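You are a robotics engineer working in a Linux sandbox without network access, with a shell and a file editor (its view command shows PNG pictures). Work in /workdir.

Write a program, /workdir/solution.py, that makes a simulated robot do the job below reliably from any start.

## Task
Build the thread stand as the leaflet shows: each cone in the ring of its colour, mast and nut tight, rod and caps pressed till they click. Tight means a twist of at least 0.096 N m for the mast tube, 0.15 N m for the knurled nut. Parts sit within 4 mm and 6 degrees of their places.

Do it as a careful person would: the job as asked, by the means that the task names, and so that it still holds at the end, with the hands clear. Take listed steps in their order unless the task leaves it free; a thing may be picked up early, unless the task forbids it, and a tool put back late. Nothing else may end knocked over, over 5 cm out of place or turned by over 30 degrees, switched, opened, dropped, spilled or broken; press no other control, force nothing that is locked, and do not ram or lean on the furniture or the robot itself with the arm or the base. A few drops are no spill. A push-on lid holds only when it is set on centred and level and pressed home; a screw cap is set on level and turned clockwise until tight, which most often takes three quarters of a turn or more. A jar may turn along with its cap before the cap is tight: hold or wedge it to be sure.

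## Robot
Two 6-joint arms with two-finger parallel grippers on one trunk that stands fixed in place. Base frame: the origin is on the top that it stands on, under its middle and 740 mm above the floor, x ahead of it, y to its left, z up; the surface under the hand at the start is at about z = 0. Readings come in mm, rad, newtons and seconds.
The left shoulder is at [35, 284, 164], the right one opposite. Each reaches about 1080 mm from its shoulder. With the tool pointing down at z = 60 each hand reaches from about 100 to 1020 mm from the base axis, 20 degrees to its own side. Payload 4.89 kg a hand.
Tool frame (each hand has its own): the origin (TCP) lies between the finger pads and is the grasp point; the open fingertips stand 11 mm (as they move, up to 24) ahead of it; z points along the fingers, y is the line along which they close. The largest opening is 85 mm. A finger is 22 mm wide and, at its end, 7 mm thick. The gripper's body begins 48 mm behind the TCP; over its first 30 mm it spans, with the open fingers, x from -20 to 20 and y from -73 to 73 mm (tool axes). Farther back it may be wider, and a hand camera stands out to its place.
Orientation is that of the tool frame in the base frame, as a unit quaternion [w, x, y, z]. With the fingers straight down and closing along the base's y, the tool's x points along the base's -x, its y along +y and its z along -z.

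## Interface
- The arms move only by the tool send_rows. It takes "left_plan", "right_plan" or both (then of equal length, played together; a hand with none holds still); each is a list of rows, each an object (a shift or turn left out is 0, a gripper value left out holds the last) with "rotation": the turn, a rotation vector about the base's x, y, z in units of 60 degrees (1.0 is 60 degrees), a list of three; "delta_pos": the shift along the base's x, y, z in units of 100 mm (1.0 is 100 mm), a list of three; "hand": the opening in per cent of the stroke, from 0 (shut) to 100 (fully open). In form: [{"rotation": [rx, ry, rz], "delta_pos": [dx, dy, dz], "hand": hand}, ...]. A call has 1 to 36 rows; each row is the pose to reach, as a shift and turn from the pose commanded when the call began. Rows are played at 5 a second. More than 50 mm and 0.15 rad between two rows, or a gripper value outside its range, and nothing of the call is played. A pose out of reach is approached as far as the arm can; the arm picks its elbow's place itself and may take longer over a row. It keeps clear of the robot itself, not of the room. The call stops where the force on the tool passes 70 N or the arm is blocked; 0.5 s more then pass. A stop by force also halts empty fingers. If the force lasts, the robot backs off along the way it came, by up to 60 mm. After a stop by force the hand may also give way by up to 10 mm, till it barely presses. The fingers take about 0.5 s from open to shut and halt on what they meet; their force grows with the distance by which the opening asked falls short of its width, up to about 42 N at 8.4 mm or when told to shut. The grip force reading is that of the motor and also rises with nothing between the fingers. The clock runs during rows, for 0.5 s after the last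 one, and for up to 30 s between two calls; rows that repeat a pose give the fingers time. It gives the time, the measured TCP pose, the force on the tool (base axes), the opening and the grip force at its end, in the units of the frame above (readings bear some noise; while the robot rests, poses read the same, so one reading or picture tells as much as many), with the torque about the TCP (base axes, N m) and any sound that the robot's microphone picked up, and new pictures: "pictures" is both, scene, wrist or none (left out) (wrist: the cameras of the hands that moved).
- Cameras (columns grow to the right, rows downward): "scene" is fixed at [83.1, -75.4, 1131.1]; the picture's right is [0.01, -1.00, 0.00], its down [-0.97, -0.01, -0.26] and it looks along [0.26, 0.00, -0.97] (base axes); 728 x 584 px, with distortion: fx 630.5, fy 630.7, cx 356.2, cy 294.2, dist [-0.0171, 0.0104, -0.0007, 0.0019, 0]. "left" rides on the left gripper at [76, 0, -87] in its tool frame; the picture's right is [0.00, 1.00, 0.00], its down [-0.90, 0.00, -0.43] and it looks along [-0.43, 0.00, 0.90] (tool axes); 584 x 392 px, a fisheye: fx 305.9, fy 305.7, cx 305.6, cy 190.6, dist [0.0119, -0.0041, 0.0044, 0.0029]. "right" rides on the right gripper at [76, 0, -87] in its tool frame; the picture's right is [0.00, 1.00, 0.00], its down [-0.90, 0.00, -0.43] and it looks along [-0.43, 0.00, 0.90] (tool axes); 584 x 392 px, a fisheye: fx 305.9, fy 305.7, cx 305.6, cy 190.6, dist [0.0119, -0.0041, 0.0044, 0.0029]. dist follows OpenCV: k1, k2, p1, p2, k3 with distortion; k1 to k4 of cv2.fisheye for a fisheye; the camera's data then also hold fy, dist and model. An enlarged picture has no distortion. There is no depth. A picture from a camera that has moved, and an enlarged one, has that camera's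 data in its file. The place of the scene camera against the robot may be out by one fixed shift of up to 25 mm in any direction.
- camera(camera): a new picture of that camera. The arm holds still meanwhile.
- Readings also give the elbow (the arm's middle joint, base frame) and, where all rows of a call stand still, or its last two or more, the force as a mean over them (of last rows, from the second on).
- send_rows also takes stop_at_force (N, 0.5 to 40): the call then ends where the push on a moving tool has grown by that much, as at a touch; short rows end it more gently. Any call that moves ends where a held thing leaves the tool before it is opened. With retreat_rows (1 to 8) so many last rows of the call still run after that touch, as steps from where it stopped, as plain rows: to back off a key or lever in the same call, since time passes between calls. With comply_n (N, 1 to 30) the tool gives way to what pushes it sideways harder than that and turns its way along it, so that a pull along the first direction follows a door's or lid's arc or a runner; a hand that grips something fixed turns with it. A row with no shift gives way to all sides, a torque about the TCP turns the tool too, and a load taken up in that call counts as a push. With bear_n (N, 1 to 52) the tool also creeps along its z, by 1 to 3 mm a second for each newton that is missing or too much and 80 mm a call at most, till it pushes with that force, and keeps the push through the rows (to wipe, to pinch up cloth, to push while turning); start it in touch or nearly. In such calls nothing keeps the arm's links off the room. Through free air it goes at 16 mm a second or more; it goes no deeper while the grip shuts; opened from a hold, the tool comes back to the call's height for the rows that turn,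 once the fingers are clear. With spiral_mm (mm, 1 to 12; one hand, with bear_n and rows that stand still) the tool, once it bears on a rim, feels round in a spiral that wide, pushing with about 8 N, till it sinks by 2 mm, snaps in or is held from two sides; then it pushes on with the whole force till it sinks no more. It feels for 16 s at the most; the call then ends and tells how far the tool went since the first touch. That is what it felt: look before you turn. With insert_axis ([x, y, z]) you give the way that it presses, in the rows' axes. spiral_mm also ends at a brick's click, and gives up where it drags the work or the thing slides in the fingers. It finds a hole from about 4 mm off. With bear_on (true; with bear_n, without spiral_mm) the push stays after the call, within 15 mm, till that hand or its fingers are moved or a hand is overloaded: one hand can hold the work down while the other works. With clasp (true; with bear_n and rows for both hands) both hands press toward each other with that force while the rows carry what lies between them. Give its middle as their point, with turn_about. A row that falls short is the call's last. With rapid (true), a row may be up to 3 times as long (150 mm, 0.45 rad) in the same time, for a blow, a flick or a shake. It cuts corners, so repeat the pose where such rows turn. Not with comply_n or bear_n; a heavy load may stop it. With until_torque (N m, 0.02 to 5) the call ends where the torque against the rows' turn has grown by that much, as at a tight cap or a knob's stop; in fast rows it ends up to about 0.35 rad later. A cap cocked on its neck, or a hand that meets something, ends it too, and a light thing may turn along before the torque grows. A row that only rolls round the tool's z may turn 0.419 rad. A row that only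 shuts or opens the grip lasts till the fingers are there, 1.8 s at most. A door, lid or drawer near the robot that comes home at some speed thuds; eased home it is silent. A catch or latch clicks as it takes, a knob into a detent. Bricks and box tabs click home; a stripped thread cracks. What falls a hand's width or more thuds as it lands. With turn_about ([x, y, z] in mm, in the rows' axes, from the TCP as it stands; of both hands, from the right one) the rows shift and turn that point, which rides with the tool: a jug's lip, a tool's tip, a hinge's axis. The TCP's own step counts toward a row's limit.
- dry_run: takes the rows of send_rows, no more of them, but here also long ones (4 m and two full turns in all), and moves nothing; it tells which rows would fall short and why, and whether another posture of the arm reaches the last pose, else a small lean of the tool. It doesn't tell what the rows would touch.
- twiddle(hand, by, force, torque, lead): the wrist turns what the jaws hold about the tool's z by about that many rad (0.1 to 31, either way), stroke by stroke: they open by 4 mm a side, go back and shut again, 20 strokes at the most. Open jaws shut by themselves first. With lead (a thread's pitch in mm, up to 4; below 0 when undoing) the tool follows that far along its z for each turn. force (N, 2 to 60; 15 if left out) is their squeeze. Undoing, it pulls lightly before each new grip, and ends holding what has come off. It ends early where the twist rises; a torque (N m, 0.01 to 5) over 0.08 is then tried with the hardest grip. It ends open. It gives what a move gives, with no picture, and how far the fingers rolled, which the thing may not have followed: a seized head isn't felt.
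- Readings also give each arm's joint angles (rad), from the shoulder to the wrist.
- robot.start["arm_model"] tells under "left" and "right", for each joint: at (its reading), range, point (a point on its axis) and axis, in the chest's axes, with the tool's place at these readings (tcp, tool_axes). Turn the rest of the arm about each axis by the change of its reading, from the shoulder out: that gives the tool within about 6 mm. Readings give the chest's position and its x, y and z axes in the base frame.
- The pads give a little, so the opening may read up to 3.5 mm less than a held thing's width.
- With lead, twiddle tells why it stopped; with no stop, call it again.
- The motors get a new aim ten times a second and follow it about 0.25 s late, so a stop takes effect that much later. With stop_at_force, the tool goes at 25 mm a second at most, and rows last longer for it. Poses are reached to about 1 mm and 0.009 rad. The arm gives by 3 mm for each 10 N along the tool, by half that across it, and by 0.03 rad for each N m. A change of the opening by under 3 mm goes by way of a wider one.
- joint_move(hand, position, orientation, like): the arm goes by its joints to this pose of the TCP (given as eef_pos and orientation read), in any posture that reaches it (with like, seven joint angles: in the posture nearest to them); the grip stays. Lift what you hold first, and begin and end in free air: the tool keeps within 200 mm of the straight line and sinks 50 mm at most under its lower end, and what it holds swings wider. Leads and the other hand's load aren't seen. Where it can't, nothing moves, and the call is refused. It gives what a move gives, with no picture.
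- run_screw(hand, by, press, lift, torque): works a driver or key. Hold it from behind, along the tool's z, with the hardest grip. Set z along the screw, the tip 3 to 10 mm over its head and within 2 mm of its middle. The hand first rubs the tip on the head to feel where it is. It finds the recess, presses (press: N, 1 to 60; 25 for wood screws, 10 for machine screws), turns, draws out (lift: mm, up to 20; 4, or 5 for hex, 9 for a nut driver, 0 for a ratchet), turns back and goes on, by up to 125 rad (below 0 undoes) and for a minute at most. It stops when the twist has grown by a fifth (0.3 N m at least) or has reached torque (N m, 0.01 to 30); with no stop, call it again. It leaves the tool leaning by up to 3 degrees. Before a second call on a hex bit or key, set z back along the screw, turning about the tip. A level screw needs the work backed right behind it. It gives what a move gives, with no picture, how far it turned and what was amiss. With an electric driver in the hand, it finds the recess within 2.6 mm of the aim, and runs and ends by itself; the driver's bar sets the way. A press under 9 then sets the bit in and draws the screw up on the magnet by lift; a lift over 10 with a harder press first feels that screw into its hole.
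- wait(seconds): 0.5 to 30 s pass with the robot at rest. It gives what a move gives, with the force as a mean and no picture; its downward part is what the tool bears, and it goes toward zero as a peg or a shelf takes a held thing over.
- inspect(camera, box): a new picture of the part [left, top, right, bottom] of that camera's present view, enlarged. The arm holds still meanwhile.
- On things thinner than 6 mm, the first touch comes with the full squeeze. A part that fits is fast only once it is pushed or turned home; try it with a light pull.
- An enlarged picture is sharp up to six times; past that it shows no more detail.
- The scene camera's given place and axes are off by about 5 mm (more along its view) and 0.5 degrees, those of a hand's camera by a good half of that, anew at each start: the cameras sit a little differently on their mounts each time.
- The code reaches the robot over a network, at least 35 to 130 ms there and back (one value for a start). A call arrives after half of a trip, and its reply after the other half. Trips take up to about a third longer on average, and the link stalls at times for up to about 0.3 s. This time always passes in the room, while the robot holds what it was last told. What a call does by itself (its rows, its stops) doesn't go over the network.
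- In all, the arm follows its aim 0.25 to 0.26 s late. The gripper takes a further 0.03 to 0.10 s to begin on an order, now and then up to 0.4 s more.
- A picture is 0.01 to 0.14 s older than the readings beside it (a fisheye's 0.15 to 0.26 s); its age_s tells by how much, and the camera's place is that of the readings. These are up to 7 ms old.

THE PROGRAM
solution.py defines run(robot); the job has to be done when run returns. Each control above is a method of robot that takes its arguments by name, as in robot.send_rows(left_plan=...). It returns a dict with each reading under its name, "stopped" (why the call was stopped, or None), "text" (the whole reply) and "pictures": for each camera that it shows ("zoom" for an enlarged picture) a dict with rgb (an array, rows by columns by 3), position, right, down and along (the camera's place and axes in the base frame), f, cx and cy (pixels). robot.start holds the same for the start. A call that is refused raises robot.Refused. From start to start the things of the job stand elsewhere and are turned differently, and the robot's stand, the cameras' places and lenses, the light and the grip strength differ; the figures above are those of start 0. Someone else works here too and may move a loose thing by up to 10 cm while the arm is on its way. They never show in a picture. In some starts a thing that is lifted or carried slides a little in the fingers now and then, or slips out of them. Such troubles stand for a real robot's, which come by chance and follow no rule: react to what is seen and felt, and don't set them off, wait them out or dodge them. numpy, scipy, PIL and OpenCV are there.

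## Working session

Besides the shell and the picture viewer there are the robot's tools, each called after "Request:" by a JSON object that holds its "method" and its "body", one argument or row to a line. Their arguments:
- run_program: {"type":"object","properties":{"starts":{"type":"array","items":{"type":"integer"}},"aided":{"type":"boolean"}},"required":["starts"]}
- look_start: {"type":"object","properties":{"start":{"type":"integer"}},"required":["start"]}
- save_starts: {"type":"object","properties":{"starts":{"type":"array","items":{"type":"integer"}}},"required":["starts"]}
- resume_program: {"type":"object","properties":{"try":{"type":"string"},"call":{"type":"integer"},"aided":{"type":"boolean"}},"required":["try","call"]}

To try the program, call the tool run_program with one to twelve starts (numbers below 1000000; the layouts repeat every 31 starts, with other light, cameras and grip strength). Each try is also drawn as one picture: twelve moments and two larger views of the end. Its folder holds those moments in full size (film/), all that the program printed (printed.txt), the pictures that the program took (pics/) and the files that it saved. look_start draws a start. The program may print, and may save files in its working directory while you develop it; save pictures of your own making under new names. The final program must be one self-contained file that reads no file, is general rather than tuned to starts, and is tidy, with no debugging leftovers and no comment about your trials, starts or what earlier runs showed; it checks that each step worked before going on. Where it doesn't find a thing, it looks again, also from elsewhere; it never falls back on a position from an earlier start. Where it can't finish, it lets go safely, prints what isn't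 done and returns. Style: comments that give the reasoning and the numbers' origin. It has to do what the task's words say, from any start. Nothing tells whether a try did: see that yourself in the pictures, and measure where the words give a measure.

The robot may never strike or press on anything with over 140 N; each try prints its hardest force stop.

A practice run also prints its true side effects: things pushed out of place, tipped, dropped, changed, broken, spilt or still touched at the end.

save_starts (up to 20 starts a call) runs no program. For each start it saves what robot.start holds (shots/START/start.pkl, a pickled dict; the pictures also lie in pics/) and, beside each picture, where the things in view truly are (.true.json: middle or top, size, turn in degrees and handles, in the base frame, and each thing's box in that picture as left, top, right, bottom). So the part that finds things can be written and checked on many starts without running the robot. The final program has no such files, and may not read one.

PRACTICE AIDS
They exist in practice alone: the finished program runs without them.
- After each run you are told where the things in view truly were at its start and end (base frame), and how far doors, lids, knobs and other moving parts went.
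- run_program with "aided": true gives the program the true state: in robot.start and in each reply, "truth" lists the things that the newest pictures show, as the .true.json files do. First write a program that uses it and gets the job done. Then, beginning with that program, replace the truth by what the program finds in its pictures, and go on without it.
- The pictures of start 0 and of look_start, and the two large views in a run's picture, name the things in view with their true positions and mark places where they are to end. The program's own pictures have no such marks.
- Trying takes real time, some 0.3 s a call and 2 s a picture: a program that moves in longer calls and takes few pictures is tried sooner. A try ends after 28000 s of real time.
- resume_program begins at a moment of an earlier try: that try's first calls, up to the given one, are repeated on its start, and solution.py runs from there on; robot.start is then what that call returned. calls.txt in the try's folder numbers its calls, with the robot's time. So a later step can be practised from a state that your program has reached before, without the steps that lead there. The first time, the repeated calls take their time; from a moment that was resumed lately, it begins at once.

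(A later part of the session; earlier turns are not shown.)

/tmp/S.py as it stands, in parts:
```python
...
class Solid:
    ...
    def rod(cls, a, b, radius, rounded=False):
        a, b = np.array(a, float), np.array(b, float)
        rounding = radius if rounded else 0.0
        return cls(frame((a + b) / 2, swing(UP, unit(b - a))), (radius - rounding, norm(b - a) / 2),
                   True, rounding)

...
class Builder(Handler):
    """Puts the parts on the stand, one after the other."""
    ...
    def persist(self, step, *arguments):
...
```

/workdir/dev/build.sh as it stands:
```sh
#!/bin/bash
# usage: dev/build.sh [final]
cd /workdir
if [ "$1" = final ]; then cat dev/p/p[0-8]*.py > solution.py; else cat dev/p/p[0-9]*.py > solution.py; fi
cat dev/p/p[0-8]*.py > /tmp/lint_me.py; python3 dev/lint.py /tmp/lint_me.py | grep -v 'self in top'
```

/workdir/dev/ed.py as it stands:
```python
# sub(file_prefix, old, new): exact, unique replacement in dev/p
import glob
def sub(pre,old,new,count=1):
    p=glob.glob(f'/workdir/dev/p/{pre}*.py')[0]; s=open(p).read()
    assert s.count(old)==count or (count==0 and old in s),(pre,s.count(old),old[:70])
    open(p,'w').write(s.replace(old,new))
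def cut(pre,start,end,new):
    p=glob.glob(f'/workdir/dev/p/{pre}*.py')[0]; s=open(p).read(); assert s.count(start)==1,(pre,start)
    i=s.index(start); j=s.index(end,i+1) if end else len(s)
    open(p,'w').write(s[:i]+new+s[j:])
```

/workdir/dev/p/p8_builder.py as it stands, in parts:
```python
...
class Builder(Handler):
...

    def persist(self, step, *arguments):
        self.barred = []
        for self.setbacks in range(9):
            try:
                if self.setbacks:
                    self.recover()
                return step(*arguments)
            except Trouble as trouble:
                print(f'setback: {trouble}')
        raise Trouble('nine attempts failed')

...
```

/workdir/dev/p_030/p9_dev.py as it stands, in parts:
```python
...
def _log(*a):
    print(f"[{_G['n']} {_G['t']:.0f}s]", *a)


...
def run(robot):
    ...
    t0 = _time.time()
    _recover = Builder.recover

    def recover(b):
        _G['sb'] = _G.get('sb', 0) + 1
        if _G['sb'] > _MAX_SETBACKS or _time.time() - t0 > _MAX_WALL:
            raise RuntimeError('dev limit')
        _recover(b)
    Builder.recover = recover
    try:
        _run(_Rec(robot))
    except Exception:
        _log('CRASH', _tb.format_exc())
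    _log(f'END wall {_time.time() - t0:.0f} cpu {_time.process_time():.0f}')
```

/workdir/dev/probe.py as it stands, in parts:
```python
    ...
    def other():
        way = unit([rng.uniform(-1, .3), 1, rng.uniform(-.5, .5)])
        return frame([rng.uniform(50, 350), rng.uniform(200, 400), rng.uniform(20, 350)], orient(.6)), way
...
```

```bash
cd /workdir; cat dev/p/p0_head.py dev/p/p1_arm.py dev/p/p2b_bench.py
```

```text
"""Build the thread stand in the leaflet's order.

Mast, four pads, four holders, four cones, four caps, rod, guide, nut.

The hand cameras are calibrated on the rings of the base and then survey the
table. Each part is found again from close by, gripped, measured in the fingers
and fed onto its pin with a light touch; depth, clicks, twist and a last picture
tell whether it sits. Lengths are in mm and angles in rad, in the base frame
unless a comment says otherwise.
"""
import contextlib
import itertools
import re
from collections import namedtuple

import cv2
import numpy as np
from scipy import ndimage
from scipy.spatial import ConvexHull
from scipy.spatial.transform import Rotation


class Trouble(Exception):
    """A step did not work; the caller may try again in another way."""


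# --------------------------------------------------------------------- geometry

UP = np.array([0.0, 0.0, 1.0])
FINGERS_DOWN = np.diag([-1.0, 1.0, -1.0])


def norm(v):
    return np.sqrt(np.einsum('...i,...i', v, v))


def unit(v):
    v = np.asarray(v, float)
    return v / np.maximum(norm(v), 1e-12)[..., None]


def rotation(vector):
    return Rotation.from_rotvec(vector).as_matrix()


def turn_of(matrix):
    return Rotation.from_matrix(matrix).as_rotvec()


def about(axis, angle):
    """Rotation(s) about x, y or z (axis 0, 1 or 2)."""
    return rotation(np.multiply.outer(angle, np.eye(3)[axis]))


def angle_between(a, b):
    return np.arctan2(norm(np.cross(a, b)), np.einsum('...i,...i', a, b))


def swing(a, b):
    """The shortest rotation that takes direction a to direction b."""
    axis = np.cross(a, b)
    if norm(axis) < 1e-9:
        axis = np.cross(a, np.eye(3)[np.argmin(np.abs(a))])
    return rotation(unit(axis) * angle_between(a, b))


def wrap(angle, period=2 * np.pi):
    return (angle + period / 2) % period - period / 2


def frame(position=(0, 0, 0), axes=np.eye(3)):
    """4 x 4 pose(s) from position(s) and axes."""
    position, axes = np.asarray(position, float), np.asarray(axes)
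    pose = np.zeros(np.broadcast_shapes(position.shape[:-1], axes.shape[:-2]) + (4, 4))
    pose[..., :3, :3], pose[..., :3, 3], pose[..., 3, 3] = axes, position, 1
    return pose


def shifted(pose, shift):
    return frame(pose[..., :3, 3] + shift, pose[..., :3, :3])


def turned_about(pose, point, axes):
    return frame(point, axes) @ shifted(pose, -point)


def carry(pose, points):
    """Points given in a pose's own frame, in the frame that the pose is given in."""
    return points @ np.swapaxes(pose[..., :3, :3], -1, -2) + pose[..., None, :3, 3]


def blend(a, b, fractions):
    """Poses on the straight way from a to b."""
    fractions = np.asarray(fractions, float)[:, None]
    turn = turn_of(b[:3, :3] @ a[:3, :3].T)
    return frame(a[:3, 3] + fractions * (b[:3, 3] - a[:3, 3]), rotation(fractions * turn) @ a[:3, :3])


def circle(count):
    """Unit vectors evenly round the z axis."""
    angles = np.arange(count) * 2 * np.pi / count
    return np.stack([np.cos(angles), np.sin(angles), 0 * angles], -1)


# ------------------------------------------------------------ arms and clearance

# Link lengths as robot.start["arm_model"] gives them. The right arm is the
# left one mirrored in y; "side" is +1 for the left and -1 for the right.
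SHOULDER = np.array([60.0, 420.0, 164.0])
UPPER_ARM, FOREARM, WRIST_ASIDE, WRIST_OUT, WRIST_TO_TCP = 425.0, 392.0, 134.0, 100.0, 242.0
# The joints' ranges less a margin. The elbow is kept bent and the fifth joint
# within 70 degrees of its middle, away from the singular postures.
JOINT_LOW = np.array([-2.85, -1.5, 0.35, -0.4, 0.35, -2.95])
JOINT_HIGH = np.array([2.85, 1.8, 2.75, 3.5, 2.8, 2.95])
PALM = 48.0  # the gripper's body begins this far behind the TCP
WIDEST = 85.0
SELF_GAP = 30.0  # the robot refuses to bring its own parts closer together than this


def joints_for(side, poses):
    """Joint angles (elbow up) for tool poses, and which poses are within reach."""
    mirror = np.array([1.0, side, 1.0])
    axes = poses[:, :3, :3] * np.outer(mirror, mirror)
    wrist = poses[:, :3, 3] * mirror - WRIST_TO_TCP * axes[:, :, 2] - SHOULDER
    out = np.sqrt(np.maximum(norm(wrist[:, :2]) ** 2 - WRIST_ASIDE ** 2, 0))
    heading = wrap(np.arctan2(wrist[:, 1], wrist[:, 0]) + np.arctan2(WRIST_ASIDE, out))
    rest = about(2, -heading) @ axes @ FINGERS_DOWN
    pitch = np.arctan2(rest[:, 0, 2], rest[:, 2, 2])
    reach, height = out - WRIST_OUT * np.cos(pitch), wrist[:, 2] + WRIST_OUT * np.sin(pitch)
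    bend = (reach ** 2 + height ** 2 - UPPER_ARM ** 2 - FOREARM ** 2) / (2 * UPPER_ARM * FOREARM)
    elbow = np.arccos(np.clip(bend, -1, 1))
    lift = np.arctan2(reach, height) - np.arctan2(FOREARM * np.sin(elbow),
                                                  UPPER_ARM + FOREARM * np.cos(elbow))
    joints = np.stack([-heading, lift, elbow, lift + elbow - pitch,
                       np.arccos(np.clip(rest[:, 1, 2], -1, 1)),
                       np.arctan2(rest[:, 1, 0], rest[:, 1, 1])], -1)
    return joints, (out > 80) & ((joints > JOINT_LOW) & (joints < JOINT_HIGH)).all(1)


def arm_links(side, joints):
    """Tool poses for joint angles, and the links as {name: (end, end, radius)}."""
    heading, lift, elbow, wrist1, wrist2, wrist3 = joints.T
    mirror = np.array([1.0, side, 1.0])
    plane, pitch = about(2, -heading), about(1, lift + elbow - wrist1)
    axes = pitch @ about(0, wrist2 - np.pi / 2) @ about(2, wrist3) @ FINGERS_DOWN
    knee = UPPER_ARM * about(1, lift)[:, :, 2]
    cuff = knee + FOREARM * about(1, lift + elbow)[:, :, 2]
    wrist, along = cuff + WRIST_OUT * pitch[:, :, 0], axes[:, :, 2]

    def at(point, aside):
        return (np.einsum('nij,nj->ni', plane, point - [0, aside, 0]) + SHOULDER) * mirror

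    # Housings and their radii were measured in pictures of the arms.
    links = {'shoulder': (at(0 * knee, 0), at(0 * knee, 155), 61),
             'upper arm': (at(0 * knee, 138), at(knee, 138), 52),
             'elbow': (at(knee, 150), at(knee, 20), 60),
             'forearm': (at(knee, 7), at(cuff, 7), 40),
             'wrist 1': (at(cuff, -13), at(cuff, WRIST_ASIDE), 41),
             'wrist 2': (at(cuff - 20 * pitch[:, :, 0], WRIST_ASIDE), at(wrist, WRIST_ASIDE), 41),
             'wrist 3': (at(wrist - 20 * along, WRIST_ASIDE), at(wrist + 100 * along, WRIST_ASIDE), 41)}
    poses = frame(at(wrist + WRIST_TO_TCP * along, WRIST_ASIDE), plane @ axes * np.outer(mirror, mirror))
    return poses, links


def link_balls(links, names=None):
    """Centres (poses x balls x 3) and radii of balls that fill the named links."""
    centres, radii = [], []
    for name in names or links:
        a, b, radius = links[name]
        steps = np.linspace(0, 1, int(norm(b[0] - a[0]) / radius * 1.3) + 2)
        centres.append(a[:, None] + steps[:, None] * (b - a)[:, None])
        radii += [radius] * len(steps)
    return np.concatenate(centres, 1), np.array(radii, float)


def fingertip(opening):
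    """How far the tips stand ahead of the TCP: 11 mm open, 24 shut, on a 57 mm link."""
    return np.sqrt(57.15 ** 2 - (opening / 2 - 5.3) ** 2) - 32.4


def hand_balls(opening, load=None):
    """Rows of x, y, z, radius (tool frame): balls that fill the gripper, its camera and its load."""
    half, tip = opening / 2, fingertip(opening)
    finger = [(x, half + 3.5, tip - back, 3.5)
              for x in (-7.5, -2.5, 2.5, 7.5) for back in (3.5, 9, 14.5, 20, 27, 34)]
    finger += [(x, half + y, tip, 0) for x in (-11, 11) for y in (0, 7)]
    finger += [(x, half + y, tip - back, radius) for x in (-4, 4)
               for y, back, radius in ((7, 22, 7), (8, 31, 8), (10, 41, 10))]
    knuckle, hinge = np.array([half + 23, tip - 53]), np.array([52 + half / 6, -64 - half / 1.9])
    inner, root = np.array([half + 8, tip - 46]), np.array([13, -70])
    for part in np.linspace(0, 1, 4):
        finger += [(x, *(knuckle + part * (hinge - knuckle)), 11) for x in (-9, 9)]
        finger += [(x, *(inner + part * (root - inner)), 9) for x in (-12, 12)]
    finger = np.array(finger, float)
    body = [(x, y, -PALM - 12, 12) for x in (-9, 0, 9) for y in (-12, 0, 12)]
    body += [(0, -22, -88, 27), (0, 22, -88, 27), (0, 0, -102, 39), (0, 0, -122, 39)]
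    body += [(-38, y, -98, 19) for y in (-14, 14)]
    camera = [(81, 0, -98, 23), (62, 0, -110, 11), (47, 0, -118, 11)]
    return np.concatenate([finger, finger * [1, -1, 1, 1], body, camera] + [load] * (load is not None))


class Solid:
    """An obstacle: a box or cylinder, or a capsule if rounded."""

    def __init__(self, pose, half, cylinder=False, rounding=0.0):
        self.pose, self.half = pose, np.array(half, float)
        self.cylinder, self.rounding = cylinder, rounding

    @classmethod
    def box(cls, low, high):
        low, high = np.array(low, float), np.array(high, float)
        return cls(frame((low + high) / 2), (high - low) / 2)

    @classmethod
    def rod(cls, a, b, radius, rounded=False):
        a, b = np.array(a, float), np.array(b, float)
        rounding = radius if rounded else 0.0
        return cls(frame((a + b) / 2, swing(UP, unit(b - a))), (radius - rounding, norm(b - a) / 2),
                   True, rounding)

    def distance(self, points):
        local = np.abs((points - self.pose[:3, 3]) @ self.pose[:3, :3])
        if self.cylinder:
            local = np.stack([norm(local[..., :2]), local[..., 2]], -1)
        over = local - self.half
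        return norm(np.maximum(over, 0)) + np.minimum(over.max(-1), 0) - self.rounding

    def cuts(self, points, eye):
        """Which of the lines from the points to the eye pass through the solid."""
        starts, ways = (points - self.pose[:3, 3]) @ self.pose[:3, :3], (eye - points) @ self.pose[:3, :3] + 1e-9
        half = self.half + self.rounding
        if self.cylinder:
            speed = norm(ways[:, :2])
            nearest = -(starts * ways)[:, :2].sum(1) / speed ** 2
            chord = np.sqrt(np.maximum(half[0] ** 2 - norm((starts + nearest[:, None] * ways)[:, :2]) ** 2, 0))
            middles = np.c_[nearest, -starts[:, 2] / ways[:, 2]]
            widths = np.c_[chord / speed, half[1] / abs(ways[:, 2])]
        else:
            middles, widths = -starts / ways, half / abs(ways)
        return np.maximum((middles - widths).max(1), 0) < np.minimum((middles + widths).min(1), 1)


def gap(centres, radii, solids, enough=40.0):
    """For each set of balls, the least distance to the solids (at most `enough`)."""
    least = np.full(len(centres), enough)
    middles = centres.mean(1)
    spans = (norm(centres - middles[:, None]) + radii).max(1)
    for solid in solids:
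        near = np.flatnonzero(solid.distance(middles) - spans < least)
        if len(near):
            least[near] = np.minimum(least[near], (solid.distance(centres[near]) - radii).min(1))
    return least


def link_gap(centres, radii, link):
    a, b, radius = link
    way, offset = (b - a)[:, None], centres - a[:, None]
    part = np.clip((offset * way).sum(-1) / (way * way).sum(-1), 0, 1)
    return (norm(offset - part[..., None] * way) - radii).min(1) - radius


def lowest(poses, opening, load=None):
    """Height of the lowest point of the hand and its load (balls in the tool frame)."""
    balls = hand_balls(opening, load)
    return (poses[:, 2, :3] @ balls[:, :3].T - balls[:, 3]).min(1) + poses[:, 2, 3]


PEDESTALS = {side: [Solid.rod(SHOULDER * (1, side, 0), SHOULDER * (1, side, 0) + top * UP, radius, rounded)
                    for top, radius, rounded in ((50, 75, False), (182, 62, True))] for side in (1, -1)}
CAMERA_POLE = [Solid.rod((-25, 0, 0), (-25, 0, 80), 58), Solid.box((-140, -35, 70), (62, 35, 116)),
               Solid.rod((-35, 0, 110), (-420, 0, 1150), 30)]


def clearance(side, poses, opening, solids, load=None, floor=-np.inf, self_gap=SELF_GAP):
    """Free space round arm, hand and load (balls in the tool frame); -inf out of reach.

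    The links are modelled more roughly than the hand, so 10 mm are held back for them, and
    `self_gap` between parts of the robot. `floor` is a level that counts as solid for hand and load.
    """
    joints, reachable = joints_for(side, poses)
    result = np.full(len(poses), -np.inf)
    if not reachable.any():
        return result
    links = arm_links(side, joints[reachable])[1]
    hand, laden = [(carry(poses[reachable], balls[:, :3]), balls[:, 3])
                   for balls in (hand_balls(opening), hand_balls(opening, load))]
    arm, wrist = link_balls(links, list(links)[1:]), link_balls(links, list(links)[4:])
    mount = PEDESTALS[-side] + CAMERA_POLE
    own = [gap(*hand, mount + PEDESTALS[side], 70.0), gap(*wrist, PEDESTALS[side], 70.0), gap(*arm, mount, 70.0)]
    own += [link_gap(*hand, links[name]) for name in ('shoulder', 'upper arm', 'forearm')]
    own += [link_gap(*wrist, links[name]) for name in ('shoulder', 'upper arm')]
    gaps = [np.min(own, 0) - self_gap, gap(*laden, solids), gap(*arm, solids, 50.0) - 10,
            3 * gap(*link_balls(links, ['shoulder']), solids),  # it only swings, and cuts no corners
            (laden[0][..., 2] - laden[1]).min(1) - floor]
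    if load is not None:
        gaps += [gap(*laden, mount + PEDESTALS[side])] + [link_gap(*laden, links[name]) for name in list(links)[:4]]
    result[reachable] = np.min(gaps, 0)
    return result


def arm_balls(side, pose, opening):
    """Rows of x, y, z, radius for a whole arm, to tell what it hides from a camera."""
    centres, radii = link_balls(arm_links(side, joints_for(side, pose[None])[0])[1])
    hand = hand_balls(opening)
    column = [(SHOULDER[0], side * SHOULDER[1], z, radius) for z, radius in ((10, 74), (60, 64), (110, 62))]
    return np.concatenate([np.c_[centres[0], radii], np.c_[carry(pose, hand[:, :3]), hand[:, 3]], column])


def behind(balls, eye, points):
    """Which points are hidden from the eye by one of the balls."""
    offsets = balls[:, :3] - eye
    ahead = norm(offsets) > balls[:, 3] + 5  # leaves out the camera's own housing
    offsets, radii = offsets[ahead], balls[ahead, 3]
    depths = unit(points - eye) @ offsets.T
    crossed = norm(offsets) ** 2 - depths ** 2 < (radii + 0.8) ** 2
    return (crossed & (depths > 0) & (depths < norm(points - eye)[..., None])).any(-1)


TRAY_TOP = 8.0


class Bench:
    """The table with its trays, blocks, leaflet and walls, placed by the point between the trays."""

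    TRAY_HALF = 144.0
    BLOCKS = {'mast': (101.0, -105.0, 0.0), 'rod': (101.0, -35.0, 0.0)}  # from the middle of the right tray
    BLOCK_RADIUS, BLOCK_TOP = 20.0, 38.0

    def __init__(self, trays):
        self.trays = trays  # the middles of their tops, left and right
        self.stand = None

    @property
    def middle(self):
        return self.trays.mean(0) * [1, 1, 0]

    def _box(self, low, high):
        return Solid.box(self.middle + low, self.middle + high)

    def block(self, name):
        return self.trays[1] + self.BLOCKS[name]

    def surfaces(self):
        trays = [Solid(frame(tray - 30 * UP), (self.TRAY_HALF, self.TRAY_HALF, 30)) for tray in self.trays]
        table = self._box((-2000, -2000, -500), (2000, 2000, 0))
        return trays + [table] + ([self.stand.plate()] if self.stand else [])

    def furniture(self):
        blocks = [Solid.rod(self.block(name), self.block(name) + UP * (self.BLOCK_TOP - TRAY_TOP),
                            self.BLOCK_RADIUS + 1) for name in self.BLOCKS]
        leaflet = Solid(frame(self.middle + [252, 0, 125], about(1, 0.53)), (14, 216, 156))
        walls = [self._box((378, -2000, 0), (900, 2000, 2000)), self._box((-2000, -1200, 0), (900, -725, 2000)),
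                 self._box((0, 690, 0), (900, 1500, 450)), self._box((230, -216, 0), (372, 216, 110))]
        return blocks + [leaflet] + walls + CAMERA_POLE

    def level(self, points):
        """Height of the surface under the points."""
        return np.max([(solid.distance(points * [1, 1, 0] + 4 * UP) < 0) * (solid.pose[2, 3] + solid.half[2])
                       for solid in self.surfaces()], 0)

    def even(self, place, radius):
        return np.ptp(self.level(place + radius * circle(16))) == 0

    def holds(self, points, margin=0.0):
        """Whether points are over the open table: not beyond its edges, not under the leaflet."""
        x, y = np.moveaxis(points[..., :2] - self.middle[:2], -1, 0)
        on_table = (x > -420 + margin) & (x < 372 - margin) & (y > -720 + margin) & (y < 670 - margin)
        return on_table & ((x < 168 - margin) | (np.abs(y) > 211 + margin))
```

```bash
cd /workdir; cat dev/p/p4_find.py dev/p/p6_cell.py
```

```text
# --------------------------------------------------------------- finding things

def find_bench(views):
    """Place the bench by its two grey trays, which are far less red than the wood round them."""
    cell = 3.0
    outside = np.abs(level_grid((0, 0), (174, 174), cell, 0)).max(-1) - (Bench.TRAY_HALF - 4)  # a 4 mm wooden rim
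    pattern = (np.clip(outside / cell, -1, 1) * (np.abs(outside) < 24)).astype(np.float32)
    pattern[pattern > 0] *= -pattern[pattern < 0].sum() / pattern[pattern > 0].sum()
    score = 0
    for view in views:
        grid, colours, seen = view.plan((390, 0), (390, 900), cell, TRAY_TOP)
        warmth = log_colours(colours) @ [2, 0, -1]
        sides = np.clip((warmth - np.percentile(warmth[seen], (8, 70)).mean()) / 0.2, -1, 1) * seen
        score = score + cv2.filter2D(sides, -1, pattern, borderType=cv2.BORDER_CONSTANT) / np.abs(pattern).sum()
    # They are sought as a pair, about 580 mm apart, and then each by itself.
    apart = int(580 / cell)
    pair = score[:, apart:] + score[:, :-apart]
    row, column = np.unravel_index(np.argmax(pair), pair.shape)
    trays = [grid.reshape(-1, 3)[np.argmax(score * (norm(grid - grid[row, about_at]) < 110))]
             for about_at in (column + apart, column)]
    return Bench(np.array(trays)) if pair.max() > 0.8 else None


def spots(view, kind):
    """Pixels at the middle of spots of the kind's colour and size, the clearest first."""
    zoom = min(1.0, 0.4 / view.scale(view.on_level(view.size / 2, kind.spot[2])))
    scale = zoom * view.scale(view.on_level(view.size / 2, kind.spot[2]))
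    small = likeness(cv2.resize(view.rgb, None, fx=zoom, fy=zoom, interpolation=cv2.INTER_AREA), kind.colour)
    inside, outside = [cv2.GaussianBlur(small, (0, 0), share * kind.radius * scale) for share in (0.5, 0.15)]
    beyond = (min(kind.span, 2.1 * kind.radius) + 8) * scale
    around = [ndimage.shift(outside, way[:2] * beyond, order=0, mode='nearest') for way in circle(10)]
    contrast = inside - np.sort(around, 0)[-4]  # a neighbour may fill three of the ten directions
    peaks = (contrast == ndimage.maximum_filter(contrast, int(1.5 * kind.radius * scale))) & (contrast > 0.17)
    return (np.argwhere(peaks)[np.argsort(-contrast[peaks]), ::-1] + 0.5) / zoom - 0.5


def sweep(shape, view, seeds, reach):
    """Slide each seed pose over the table to where the picture's edges run as the shape's do; the best first."""
    level = np.median(shape.edges(view, seeds[0]).points[:, 2])
    places = np.array([carry(seed, shape.middle)[0, :2] for seed in seeds])
    room = int(shape.span) + 30
    grid, colours, seen = view.plan((places.min(0) + places.max(0)) / 2, np.ptp(places, axis=0) / 2 + reach + room,
                                    1.0, level)
    # Directions are doubled, so that the two senses of an edge count alike.
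    along_x, along_y = np.gradient(cv2.GaussianBlur(log_colours(colours), (0, 0), 0.7), axis=(0, 1))
    field = ((along_x + 1j * along_y) ** 2).sum(-1)
    field *= seen / (np.abs(field) + 0.003)
    field = cv2.GaussianBlur(np.dstack([field.real, field.imag]).astype(np.float32), (0, 0), 0.8)
    found = []
    for seed, place in zip(seeds, places):
        edges = shape.edges(view, seed)
        points, beside = [view.on_level(view.project(edges.points + out), level)[:, :2] for out in (0, edges.normals)]
        doubled = (unit(beside - points) @ [1, 1j]) ** 2 * edges.lengths / edges.lengths.sum()
        pattern = np.zeros((2 * room + 1, 2 * room + 1, 2), np.float32)
        np.add.at(pattern, tuple(np.clip(np.rint(points - place).astype(int) + room, 0, 2 * room).T),
                  np.c_[doubled.real, doubled.imag])
        x, y = np.maximum(np.rint(place - grid[0, 0, :2] - reach - room).astype(int), 0)
        scores = cv2.matchTemplate(field[x:, y:][:2 * (reach + room), :2 * (reach + room)], pattern, cv2.TM_CCORR)
        if abs(seed[2, 2]) < 0.2:  # a long straight rim fits a lying part too, but just as well a bit farther along
            widened, along = ndimage.maximum_filter(scores, 3), 0.7 * shape.span * seed[:2, 2]
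            scores -= 0.7 * np.maximum(*[ndimage.shift(widened, way * along, order=0, cval=0.5) for way in (1, -1)])
        i, j = np.unravel_index(np.argmax(scores), scores.shape)
        found.append((scores.max(), shifted(seed, np.r_[grid[x + i + room, y + j + room, :2] - place, 0])))
    return [pose for score, pose in sorted(found, key=lambda entry: -entry[0]) if score > 0.12]


def fit_base(views, pose, solids, reach, calibrate=None):
    """The base's pose from its rings and spindles, and the least support that one of the views gives it."""
    prior = frame(pose[:3, 3] * [1, 1, 0], about(2, np.arctan2(pose[1, 0], pose[0, 0])))
    doubt = (50, 50, 5, 0.003, 0.003, 1) if calibrate else (50, 50, 1, 0.005, 0.005, 1)
    pose = fit(BASE, views, prior, np.geomspace(reach, 3, 4), prior, doubt, 'ring', calibrate, solids)
    pose = fit(BASE, views, pose, (2, 1.5, 1, 0.7), prior, doubt, None, calibrate, solids)
    return pose, min(borne_out * (in_sight > 0.08) for borne_out, in_sight in
                     (support(BASE, view, pose, solids) for view in views))


def ring_colours(view, pose):
    """The order of the four colours round the base that fits the picture best."""
    seen = view.sees(carry(pose, RINGS))
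    names = [[colour_name(rgb) for rgb in ring[shown]] for ring, shown in zip(view.colours(carry(pose, RINGS)), seen)]
    return max(itertools.permutations(COLOURS),
               key=lambda order: sum(np.sqrt(ring.count(colour)) for ring, colour in zip(names, order)))


def loose_doubt(kind, pose, bench):
    """A loose part may lie anywhere, but its height and tilt are known, unless it lies or spans an edge."""
    upward = np.abs(pose[2, :3])
    play = 0.6 if upward[2] > 0.99 and bench.even(pose[:3, 3], kind.sprawl + 10) else 3.0
    lever = kind.sprawl if upward[2] > 0.5 else np.array([kind.span, kind.span, kind.sprawl])
    return np.r_[1 / (upward / play + 0.02), 1 / ((1 - upward) * lever / play + 1)]


def close_fit(kind, views, pose, prior, doubt, solids=()):
    """The last, fine part of a fit. Ribs and wires, 2 mm thick, catch only from near: they get several starts."""
    reaches = (1.3, 1.3) if kind.wires else (3, 2, 1.3)
    spins = np.arange(-2, 3) * 3.3 / kind.sprawl * (0.5 if kind.wires else 1) if kind.period else [0.0]
    options = [(fit(kind, views, pose @ spun, reaches, prior @ spun, doubt, solids=solids), prior @ spun)
               for spun in frame(axes=about(2, spins))]
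    pose, prior = max(options, key=lambda option: len(options) > 1 and support(kind, views[-1], option[0])[0])
    return fit(kind, views, pose, (1.3, 0.8, 0.6), prior, doubt, solids=solids)


def has_colour(kind, view, pose):
    if kind in (MAST, ROD) and pose[2, 2] < 0.9:
        # Lying metal mirrors the ceiling: its log of red over blue stays under 0.25, while wood's is over 0.35.
        flanks = carry(pose, np.outer(np.arange(5, kind.height, 5), UP)) + 2.2 * circle(6)[:, None]
        return np.median(log_colours(view.colours(flanks)) @ [1, 0, -1], 1).max() < 0.31
    edges = kind.edges(view, pose)
    edges = pick_edges(edges, (edges.paint > 0) & view.sees(edges.points))
    if len(edges.points) < 4:
        return not kind.colour
    inside, outside = [view.colours(edges.points + out * edges.normals) for out in (-2.5, 2.5)]
    name = colour_name(np.median(inside, 0))
    right = name in ('grey', 'wood') if kind.colour in ('black', 'white') else name == kind.colour
    return right and np.median(likeness(inside, kind.colour) - likeness(outside, kind.colour)) > 0.08


def find_kind(kind, view, bench, solids, fallen=False, last_seen=None):
    """The parts of a kind that a view shows; `fallen` also looks for ones that are not upright."""
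    found = []
    spins = frame(axes=about(2, np.arange(0, kind.period or 0.1, 0.16)))

    def judge(pose, prior):
        pose = close_fit(kind, [view], pose, prior, loose_doubt(kind, prior, bench))
        borne_out, in_sight = support(kind, view, pose, solids)
        bottom = carry(pose, kind.points)[:, 2].min()
        enough = 0.6
        if kind in (MAST, ROD) and pose[2, 2] < 0.9:
            # From afar it shows but faintly. Unlike a tray's rim, it fits worse when slid along itself.
            enough = max(0.6 if view.scale(pose[:3, 3]) > 1.6 else 0.42,
                         *(support(kind, view, pose @ frame(way * UP))[0] + 0.15 for way in (-45, 45)))
        elif kind in (MAST, ROD) and norm(pose[:3, 3] - bench.block(kind.name)) > 35:
            # Away from its block it seldom stands, and from straight above any round thing looks like it.
            enough = 0.8 if bench.holds(pose[:3, 3], 5) and angle_between(view.eye - pose[:3, 3], UP) > 0.1 else 1.0
        if borne_out > enough and in_sight > 0.55 and -9 < bottom < BASE_TOP + 18 and has_colour(kind, view, pose):
            # Seen from one side, a flat part also fits fairly well when tilted: upright has the benefit.
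            found.append(Part(kind, pose, borne_out * in_sight ** 0.3 - 0.07 * (pose[2, 2] < 0.995)))
        return borne_out

    def resting_at(pixel, tilt, heading):
        spot = carry(kind.resting(0 * UP, tilt, heading), kind.spot)[0]
        level = bench.level(view.on_level(pixel, spot[2]))
        return kind.resting(view.on_level(pixel, level + spot[2]) - spot, tilt, heading)

    def settle_on(pixel, tilts, headings):
        """Judge the two resting poses that, drawn to a spot's outline, match it best."""
        options = []
        for tilt, heading in itertools.product(tilts, headings):
            prior = resting_at(pixel, tilt, heading)
            pose = fit(kind, [view], prior, kind.span * np.array([0.5, 0.3, 0.15, 0.1]), prior,
                       loose_doubt(kind, prior, bench), kind.colour)
            options.append((outline_match(kind, view, pose), pose, prior))
        options.sort(key=lambda option: -option[0])
        return max([judge(pose, prior) for match, pose, prior in options[:2] if match > 0.5], default=0.0)

    def sweep_twice(seeds, reach, turns):
        for rough in sweep(kind, view, seeds, reach)[:8]:
            middle = carry(rough, kind.middle)[0]
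            if bench.level(middle) == BASE_TOP:  # the seeds lie lower than that
                rough = shifted(rough, (view.eye - middle) * (BASE_TOP - TRAY_TOP / 2) / (view.eye - middle)[2])
            finer = turned_about(rough, carry(rough, kind.middle)[0], about(2, turns))
            for pose in sweep(kind, view, finer, 12 if rough[2, 2] > 0.9 else 60)[:1]:
                if judge(pose, pose) > 0.85:
                    return

    def doubtful():
        return not any(part.merit > 0.75 for part in found)

    if last_seen is not None:
        for pose in sweep(kind, view, last_seen @ spins, 15)[:1]:
            judge(pose, pose)
    if not kind.colour:  # bare metal mirrors its surroundings and is known by its edges alone
        if kind is not GUIDE and view.sees(bench.block(kind.name)[None] + UP * kind.height)[0]:
            sweep_twice([kind.resting(bench.block(kind.name))], 25, [0.0])
        centre = view.on_level(view.size / 2, TRAY_TOP / 2)
        reach = min(280, int(0.55 * view.size[0] / view.scale(centre)))
        if kind is GUIDE or (fallen and doubtful()):
            sweep_twice([kind.resting(centre, sum(kind.fallen), heading)
                         for heading in np.arange(0, kind.period or 2 * np.pi, 0.06)],
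                        reach, np.linspace(-0.06, 0.06, 9))
        if kind is not GUIDE and fallen and doubtful():  # it may stand on its foot, or its block may have been moved
            places = level_grid(centre[:2], (reach, reach), 40, 0).reshape(-1, 3)
            places[:, 2] = bench.level(places)
            sweep_twice([kind.resting(place) for place in places], 22, [0.0])
        return distinct(found)[:1]
    headings = np.arange(10) * np.pi / 5
    for rank, pixel in enumerate(spots(view, kind)):
        place = view.on_level(pixel, kind.spot[2] / 2)
        names = map(colour_name, view.colours(place + 0.6 * kind.radius * circle(8)))
        if not (bench.holds(place, -20) and view.sees(place[None])[0]) or (
                kind.colour in COLOURS and kind.colour not in names):
            continue
        best = settle_on(pixel, [0.0], [0.0])
        if 0.4 < best < 0.85:  # it may lean on an edge
            best = max(best, settle_on(pixel, [0.3], headings))
        if best < 0.75 and (fallen or kind in CONES.values()):
            best = max(best, settle_on(pixel, kind.fallen, headings))
        if fallen and best < 0.75 and (best > 0.4 or rank == 0):  # shadows spoil its outline: go by all edges
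            for tilt in (0.0, 0.2, 0.4, *kind.fallen):
                seeds = [resting_at(pixel, tilt, heading) @ spin
                         for heading in np.arange(16 if 0 < tilt < 3 else 1) * np.pi / 8 for spin in spins]
                for pose in sweep(kind, view, seeds, 15)[:2 if len(seeds) > 8 else 1]:
                    judge(pose, pose)
    return found


def distinct(parts):
    """Of parts that claim the same place, keep the best."""
    kept = []
    for part in sorted(parts, key=lambda part: -part.merit):
        if all(norm(part.middle - other.middle) > 0.7 * (part.kind.radius + other.kind.radius)
               and other.distance(part.middle) > 0 for other in kept):
            kept.append(part)
    return kept


def best_fit(kind, views, starts, doubt, solids=(), good=0.88):
    """Fit from one start after the other until the views bear the result out well."""
    best = Part(kind, starts[0], 0.0)
    for start in starts:
        # A cone's windings offer many false edges, so its coloured outline is sought first.
        pose = fit(kind, views, start, (7, 4) * (kind in CONES.values()), start, doubt, kind.colour, solids=solids)
        pose = close_fit(kind, views, pose, start, doubt, solids)
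        supports = [support(kind, view, pose, solids)[0] for view in views]
        merit = (min(supports) + np.mean(supports)) / 2
        if merit > best.merit + 0.02:
            best = Part(kind, pose, merit)
        if best.merit > good:
            break
    return best


# ------------------------------------------------------- both arms in their room

OVER_ALL = 108.0  # the top of the tallest loose part, a cone on a tray

# One arm works while the other waits at a berth, an angle of its first joint. That is usually outward, but there
# its shoulder may cover a part. The robot's shapes are a little slimmer than those modelled here, so where nothing
# else serves, poses with a smaller gap are put to it in a dry run. Costs count roughly as rows to be played.
Arrangement = namedtuple('Arrangement', 'cost berth self_gap')
OUTWARD = -1.0
ARRANGEMENTS = [Arrangement(cost + extra, berth, self_gap) for extra, self_gap in ((0, SELF_GAP), (150, 12.0))
                for cost, berth in ((0, OUTWARD), (45, -2.7), (55, 0.0), (65, 0.9))]


def with_margin(points, margin):
    """Points all round the given ones, to frame them in a picture."""
    return (points[:, None] + margin * np.concatenate([circle(8), [UP, -UP]])).reshape(-1, 3)


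class Cell:
    """Moves the hands about the room without touching anything, and points their cameras."""

    def __init__(self, robot):
        readings, self.sounds = dict(robot.start), []
        self.left, self.right = self.hands = [Hand(robot, name, readings, self.sounds) for name in ('left', 'right')]
        self.left.other, self.right.other = self.right, self.left
        self.bench = None
        self.parts = []  # the loose ones
        self.setbacks = 0  # failed attempts at the present step
        self.arrangement = ARRANGEMENTS[0]
        self.random = np.random.default_rng(0)

    @property
    def stand(self):
        return self.bench and self.bench.stand

    def variety(self, count):
        """Random costs that grow with the setbacks, so that a choice that failed is not just repeated."""
        return self.random.uniform(0, 12 * self.setbacks, count)

    def obstacles(self, without=None):
        """All that stands on the table, less one loose part or one (kind, place) of the stand."""
        return (self.bench.furniture() + (self.stand.uprights(without) if self.stand else [])
                + [solid for part in self.parts if part is not without for solid in part.solids])

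    def arranged(self, plan, *arguments):
        """Choose the arrangement under which a plan comes cheapest; returns that plan's result, or None."""
        least, chosen, best = np.inf, ARRANGEMENTS[0], None
        for self.arrangement in ARRANGEMENTS:
            result = self.arrangement.cost < least and plan(*arguments)
            if result and result.cost + self.arrangement.cost < least:
                least, chosen, best = result.cost + self.arrangement.cost, self.arrangement, result
        self.arrangement = chosen
        return best

    def arm_solids(self, hand, pose):
        """An arm, with its tool at a pose, as an obstacle for the other one; the robot wants 40 % more gap here."""
        links = arm_links(hand.side, joints_for(hand.side, pose[None])[0])[1]
        grip, camera = carry(pose, np.array([[0, 0, -45.0], [40, 0, -90]]))
        return [Solid.rod(grip, camera, 85, rounded=True)] + [
            Solid.rod(a[0], b[0], radius + 1.4 * self.arrangement.self_gap, rounded=True)
            for a, b, radius in links.values()]

    @staticmethod
    def heel_gaps(hand, headings, solids):
        """The upper arm's lower end swings round the pedestal so low that it can brush a standing cone."""
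        heels = SHOULDER + np.einsum('nij,kj->nki', about(2, -headings), [(0, -120, 0), (0, -155, 0)])
        return gap(heels * [1, hand.side, 1], np.full(2, 90.0), solids)

    def swing_range(self, hand):
        """How far the first joint can go either way before the heel nears a loose part."""
        limits = []
        for way in (-1, 1):
            headings = hand.joints[0] + way * np.arange(0, 4, 0.03)
            gaps = self.heel_gaps(hand, headings, [solid for part in self.parts for solid in part.solids])
            limits.append(headings[np.argmax(np.r_[gaps[:-1] < min(0, gaps[0]), True])])
        return limits

    def room(self, hand, poses, opening, solids, load=None, floor=-np.inf):
        """The free space round arm and hand at each pose; -inf where the arm cannot get."""
        low, high = self.swing_range(hand)
        headings = joints_for(hand.side, poses)[0][:, 0]
        return np.where((low < headings) & (headings < high),
                        clearance(hand.side, poses, opening, solids, load, floor, self.arrangement.self_gap), -np.inf)

    def travel(self, hand, goal, opening=None):
        """Go to a pose in free air: directly if that is clear, else over the top."""
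        solids = self.bench.surfaces() + self.obstacles() + self.arm_solids(hand.other, hand.other.pose)
        widths = {hand.opening, hand.opening if opening is None else opening}
        start, best = hand.aim, None
        ends = np.array([start, goal])

        def margins(poses):
            """Free space, and height over the loose parts: someone may have moved one unseen."""
            return np.array([np.min([self.room(hand, poses, width, solids, hand.load) for width in widths], 0),
                             lowest(poses, hand.opening, hand.load) - OVER_ALL])

        def raised(pose, height):
            return shifted(pose, UP * max(0.0, height - pose[2, 3]))

        def routes():
            yield [start, goal]
            for height in max(start[2, 3], goal[2, 3]) + np.array([0, 50, 110, 180, 260]):
                yield [start, raised(start, height), raised(goal, height), goal]
            joints = joints_for(hand.side, ends)[0]
            for tipped in (0.12, 0.25):  # a stretched arm cannot rise straight, but can tip back
                yield [start, *arm_links(hand.side, joints - [0, tipped, 0, 0, 0, 0])[0], goal]
            for lift, elbow in ((0.0, 1.6), (-0.3, 1.7), (-0.1, 1.2), (-0.6, 1.7), (0.3, 1.3)):
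                joints[:, 1:5] = lift, elbow, lift + elbow, np.pi / 2
                for rise in (0, 80):
                    yield [start, shifted(start, UP * rise), *arm_links(hand.side, joints)[0],
                           shifted(goal, UP * rise), goal]
            for count, rise in itertools.product(range(2, 0 if best else len(hand.trail) + 1), (0, 120)):
                yield [start, *hand.trail[:count], shifted(goal, UP * rise), goal]  # out of a corner as it came in
            for _ in range(0 if best else 40):
                steps = self.random.uniform((-40, -40, 0), (40, 40, 90), (2, 3))
                via = self.random.uniform((0, -0.3, 1.2, 1.2, 1.3, -1), (1, 0.4, 1.8, 1.9, 1.8, 1), (1, 6))
                yield [start, shifted(start, steps[0]), *arm_links(hand.side, via)[0], shifted(goal, steps[1]), goal]

        at_ends = margins(ends)
        if at_ends[0, 1] < 0:
            raise Trouble(f'no room for the {hand.name} hand at its goal')
        for corners in routes():
            path = joint_path(hand.side, corners)
            if path is None:
                continue
            # Rows cut corners a little: 22 mm are kept free, except close to a narrower end.
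            tested = path[1::2]
            wanted = np.full((2, len(tested)), 22.0)
            for end, there in zip(ends, np.maximum(at_ends.T, -OVER_ALL)):
                away = norm(tested[:, :3, 3] - end[:3, 3]) + 30 * norm(turn_of(tested[:, :3, :3] @ end[:3, :3].T))
                wanted = np.minimum(wanted, there[:, None] - 2 + np.outer((0.1, 0.6), np.maximum(away - 15, 0)))
            have = margins(tested)
            lack = (wanted - have).max()
            if have[0].min() < min(6.0, at_ends[0].min() - 1.5, at_ends[0].min() / 2) or (best and lack > best[0]):
                continue
            rows = as_rows(path, 40.0 if hand.held else ROW_SHIFT)
            if hand.may_play(rows):
                best = lack, rows, corners[::-1]
                if lack <= 0:
                    break
        if best is None:
            raise Trouble(f'no free way for the {hand.name} hand')
        _, rows, hand.trail = best
        stopped = hand.play(rows, opening)
        if stopped:
            raise Trouble(f'the {hand.name} hand was stopped on its way ({stopped})')

    def rise(self, hand, least=0.0):
        """Come up over the loose parts, straight or back along the fingers, as far as there is room."""
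        height = max(OVER_ALL + 10 - lowest(hand.aim[None], hand.opening, hand.load)[0], least)
        ways = [UP, hand.aim[:3, 2] / min(hand.aim[2, 2], -0.55)][::1 if hand.held else -1]
        if height <= 0:
            return None
        for share, way in itertools.product((1, 0.7, 0.4), ways[:1] if hand.held in (MAST, ROD) else ways):
            poses = shifted(hand.aim, np.outer(np.linspace(0, share * height, 6), way))
            room = clearance(hand.side, poses, hand.opening, self.obstacles(), self_gap=0)
            if room.min() >= min(room[0] - 2, 0) and hand.may_play(poses[1:]):
                return hand.line(poses[-1], step=18)
        return None

    def park_pose(self, hand, berth=None):
        """Folded up and swung as far towards the berth as walls and parts allow."""
        berth = self.arrangement.berth if berth is None else berth
        headings = np.clip(np.arange(0.9, berth - 0.05, -0.1), *np.add(self.swing_range(hand), (0.03, -0.03)))
        forearm = 1.35 if berth < 0 else 0.6  # over the table it rears up, for the other arm to pass below
        poses = arm_links(hand.side, np.array([[heading, lift, forearm - lift, forearm, np.pi / 2, 0.0]
                                               for heading in headings for lift in (-0.25, -0.5)]))[0]
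        room = np.minimum(clearance(hand.side, poses, WIDEST, self.bench.furniture()), 25).reshape(-1, 2)
        first = np.argmax(room.max(1))
        last = first + np.argmax(np.r_[room[first + 1:].max(1) < 25, True])
        return poses[2 * last + np.argmax(room[last])]

    def park(self, hand, berth=None):
        pose = self.park_pose(hand, berth)
        if norm(hand.aim[:3, 3] - pose[:3, 3]) > 20:
            self.travel(hand, pose)

    def parked(self, hand):
        return self.arm_solids(hand, self.park_pose(hand))

    def give_way(self, hand):
        """Park the other arm; if this one is in its way, this one withdraws first."""
        try:
            self.park(hand.other)
        except Trouble:
            self.park(hand, OUTWARD)
            self.park(hand.other)

    def effort(self, hand, poses):
        """About how many rows it takes the hand to get to each pose."""
        roll = np.abs(joints_for(hand.side, poses)[0] - hand.joints) @ [0.3, 0, 0, 0.3, 0.3, 1]
        return norm(np.c_[(poses[:, :3, 3] - hand.aim[:3, 3]) / ROW_SHIFT, roll / ROW_TURN]) + self.variety(len(poses))

    def viewpoints(self, hand, points, distance, slant, bearing):
        """Tool poses from which the camera has a free sight of the points, the best first.

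        The line of sight should be `slant` off the vertical, heading for `bearing` if one is given.
        """
        heading, lean, aside, farther = np.array(list(itertools.product(
            np.arange(24) * np.pi / 12, slant + np.array([0, -0.2, 0.2, 0.4, 0.6]), (0, -0.35, 0.35), (1, 1.3)))).T
        axes = about(2, heading) @ about(0, aside)
        sight = np.einsum('nij,nj->ni', axes, about(1, -lean) @ -UP)
        # The target is put 14 degrees above the picture's middle, where no finger
        # is in the way; that line is 0.2 rad off the tool's axis.
        axes = axes @ about(1, 0.2 - lean) @ FINGERS_DOWN
        eyes = (points.min(0) + points.max(0)) / 2 - sight * (distance * farther)[:, None]
        poses = frame(eyes - axes @ hand.mount[:3, 3], axes)
        cost = self.effort(hand, poses) + 40 * (farther - 1) + 10 * np.abs(aside)
        if bearing is None:
            cost += 80 * np.abs(angle_between(sight, -UP) - slant)
        else:
            cost += 120 * angle_between(sight, about(2, bearing) @ about(1, -slant) @ -UP)
        things = self.obstacles()
        other_arm = self.arm_solids(hand.other, hand.other.pose)
        free = self.room(hand, poses, WIDEST, things + other_arm, hand.load, OVER_ALL) > 22
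        things = [solid for solid in things if solid.distance(points).min() > 0.5]
        points = points[::len(points) // 40 + 1]
        others = arm_balls(hand.other.side, hand.other.pose, hand.other.opening)
        order, best = [i for i in np.argsort(cost) if free[i]], np.inf
        for i in order:
            if cost[i] > best + 10:
                cost[i] += 200
                continue
            hidden = behind(np.concatenate([arm_balls(hand.side, poses[i], WIDEST), others]), eyes[i], points)
            cost[i] += 200 * (hidden | hidden_by(things, eyes[i], points)).mean()
            best = min(best, cost[i])
        return poses[sorted(order, key=lambda i: cost[i])]

    def look_at(self, hand, points, margin, distance, slant=0.0, bearing=None, also=()):
        """Take the camera to a viewpoint for the points, and picture them and those in `also`, with a margin."""
        for pose in self.viewpoints(hand, points, distance, slant, bearing)[:5]:
            before = hand.aim
            try:
                self.travel(hand, pose, None if hand.held else WIDEST)
            except Trouble:
                if hand.aim is before:  # no way there: try the next
                    continue
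                raise
            return hand.picture(with_margin(np.vstack([points, *also]), margin))
        raise Trouble(f'the {hand.name} camera finds no viewpoint')
```

```bash
cd /workdir; cat > /tmp/e.py <<'E'
import sys; sys.path.insert(0,'/workdir/dev')
from ed import *
sub('p8','''    def persist(self, step, *arguments):
        self.barred = []
''','''    def persist(self, step, *arguments):
        """Attempt a step until it works. A picture or a plan too poor to compute with is a setback like any other."""
        self.barred = []
''')
sub('p8','''            except Trouble as trouble:
                print(f'setback: {trouble}')
''','''            except (Trouble, ValueError, IndexError, cv2.error) as trouble:
                print(f'setback: {trouble}')
''')
sub('p9','''    Builder.recover = recover
''','''    Builder.recover = recover
    _add = Builder.add

    def add(b, kind):
        try:
            return _add(b, kind)
        except Exception as e:
            if not isinstance(e, Trouble):
                _log('CRASH (caught)', _tb.format_exc())
            raise
    Builder.add = add
''')
E
python3 /tmp/e.py; dev/build.sh
```

```text
long lines: []
```

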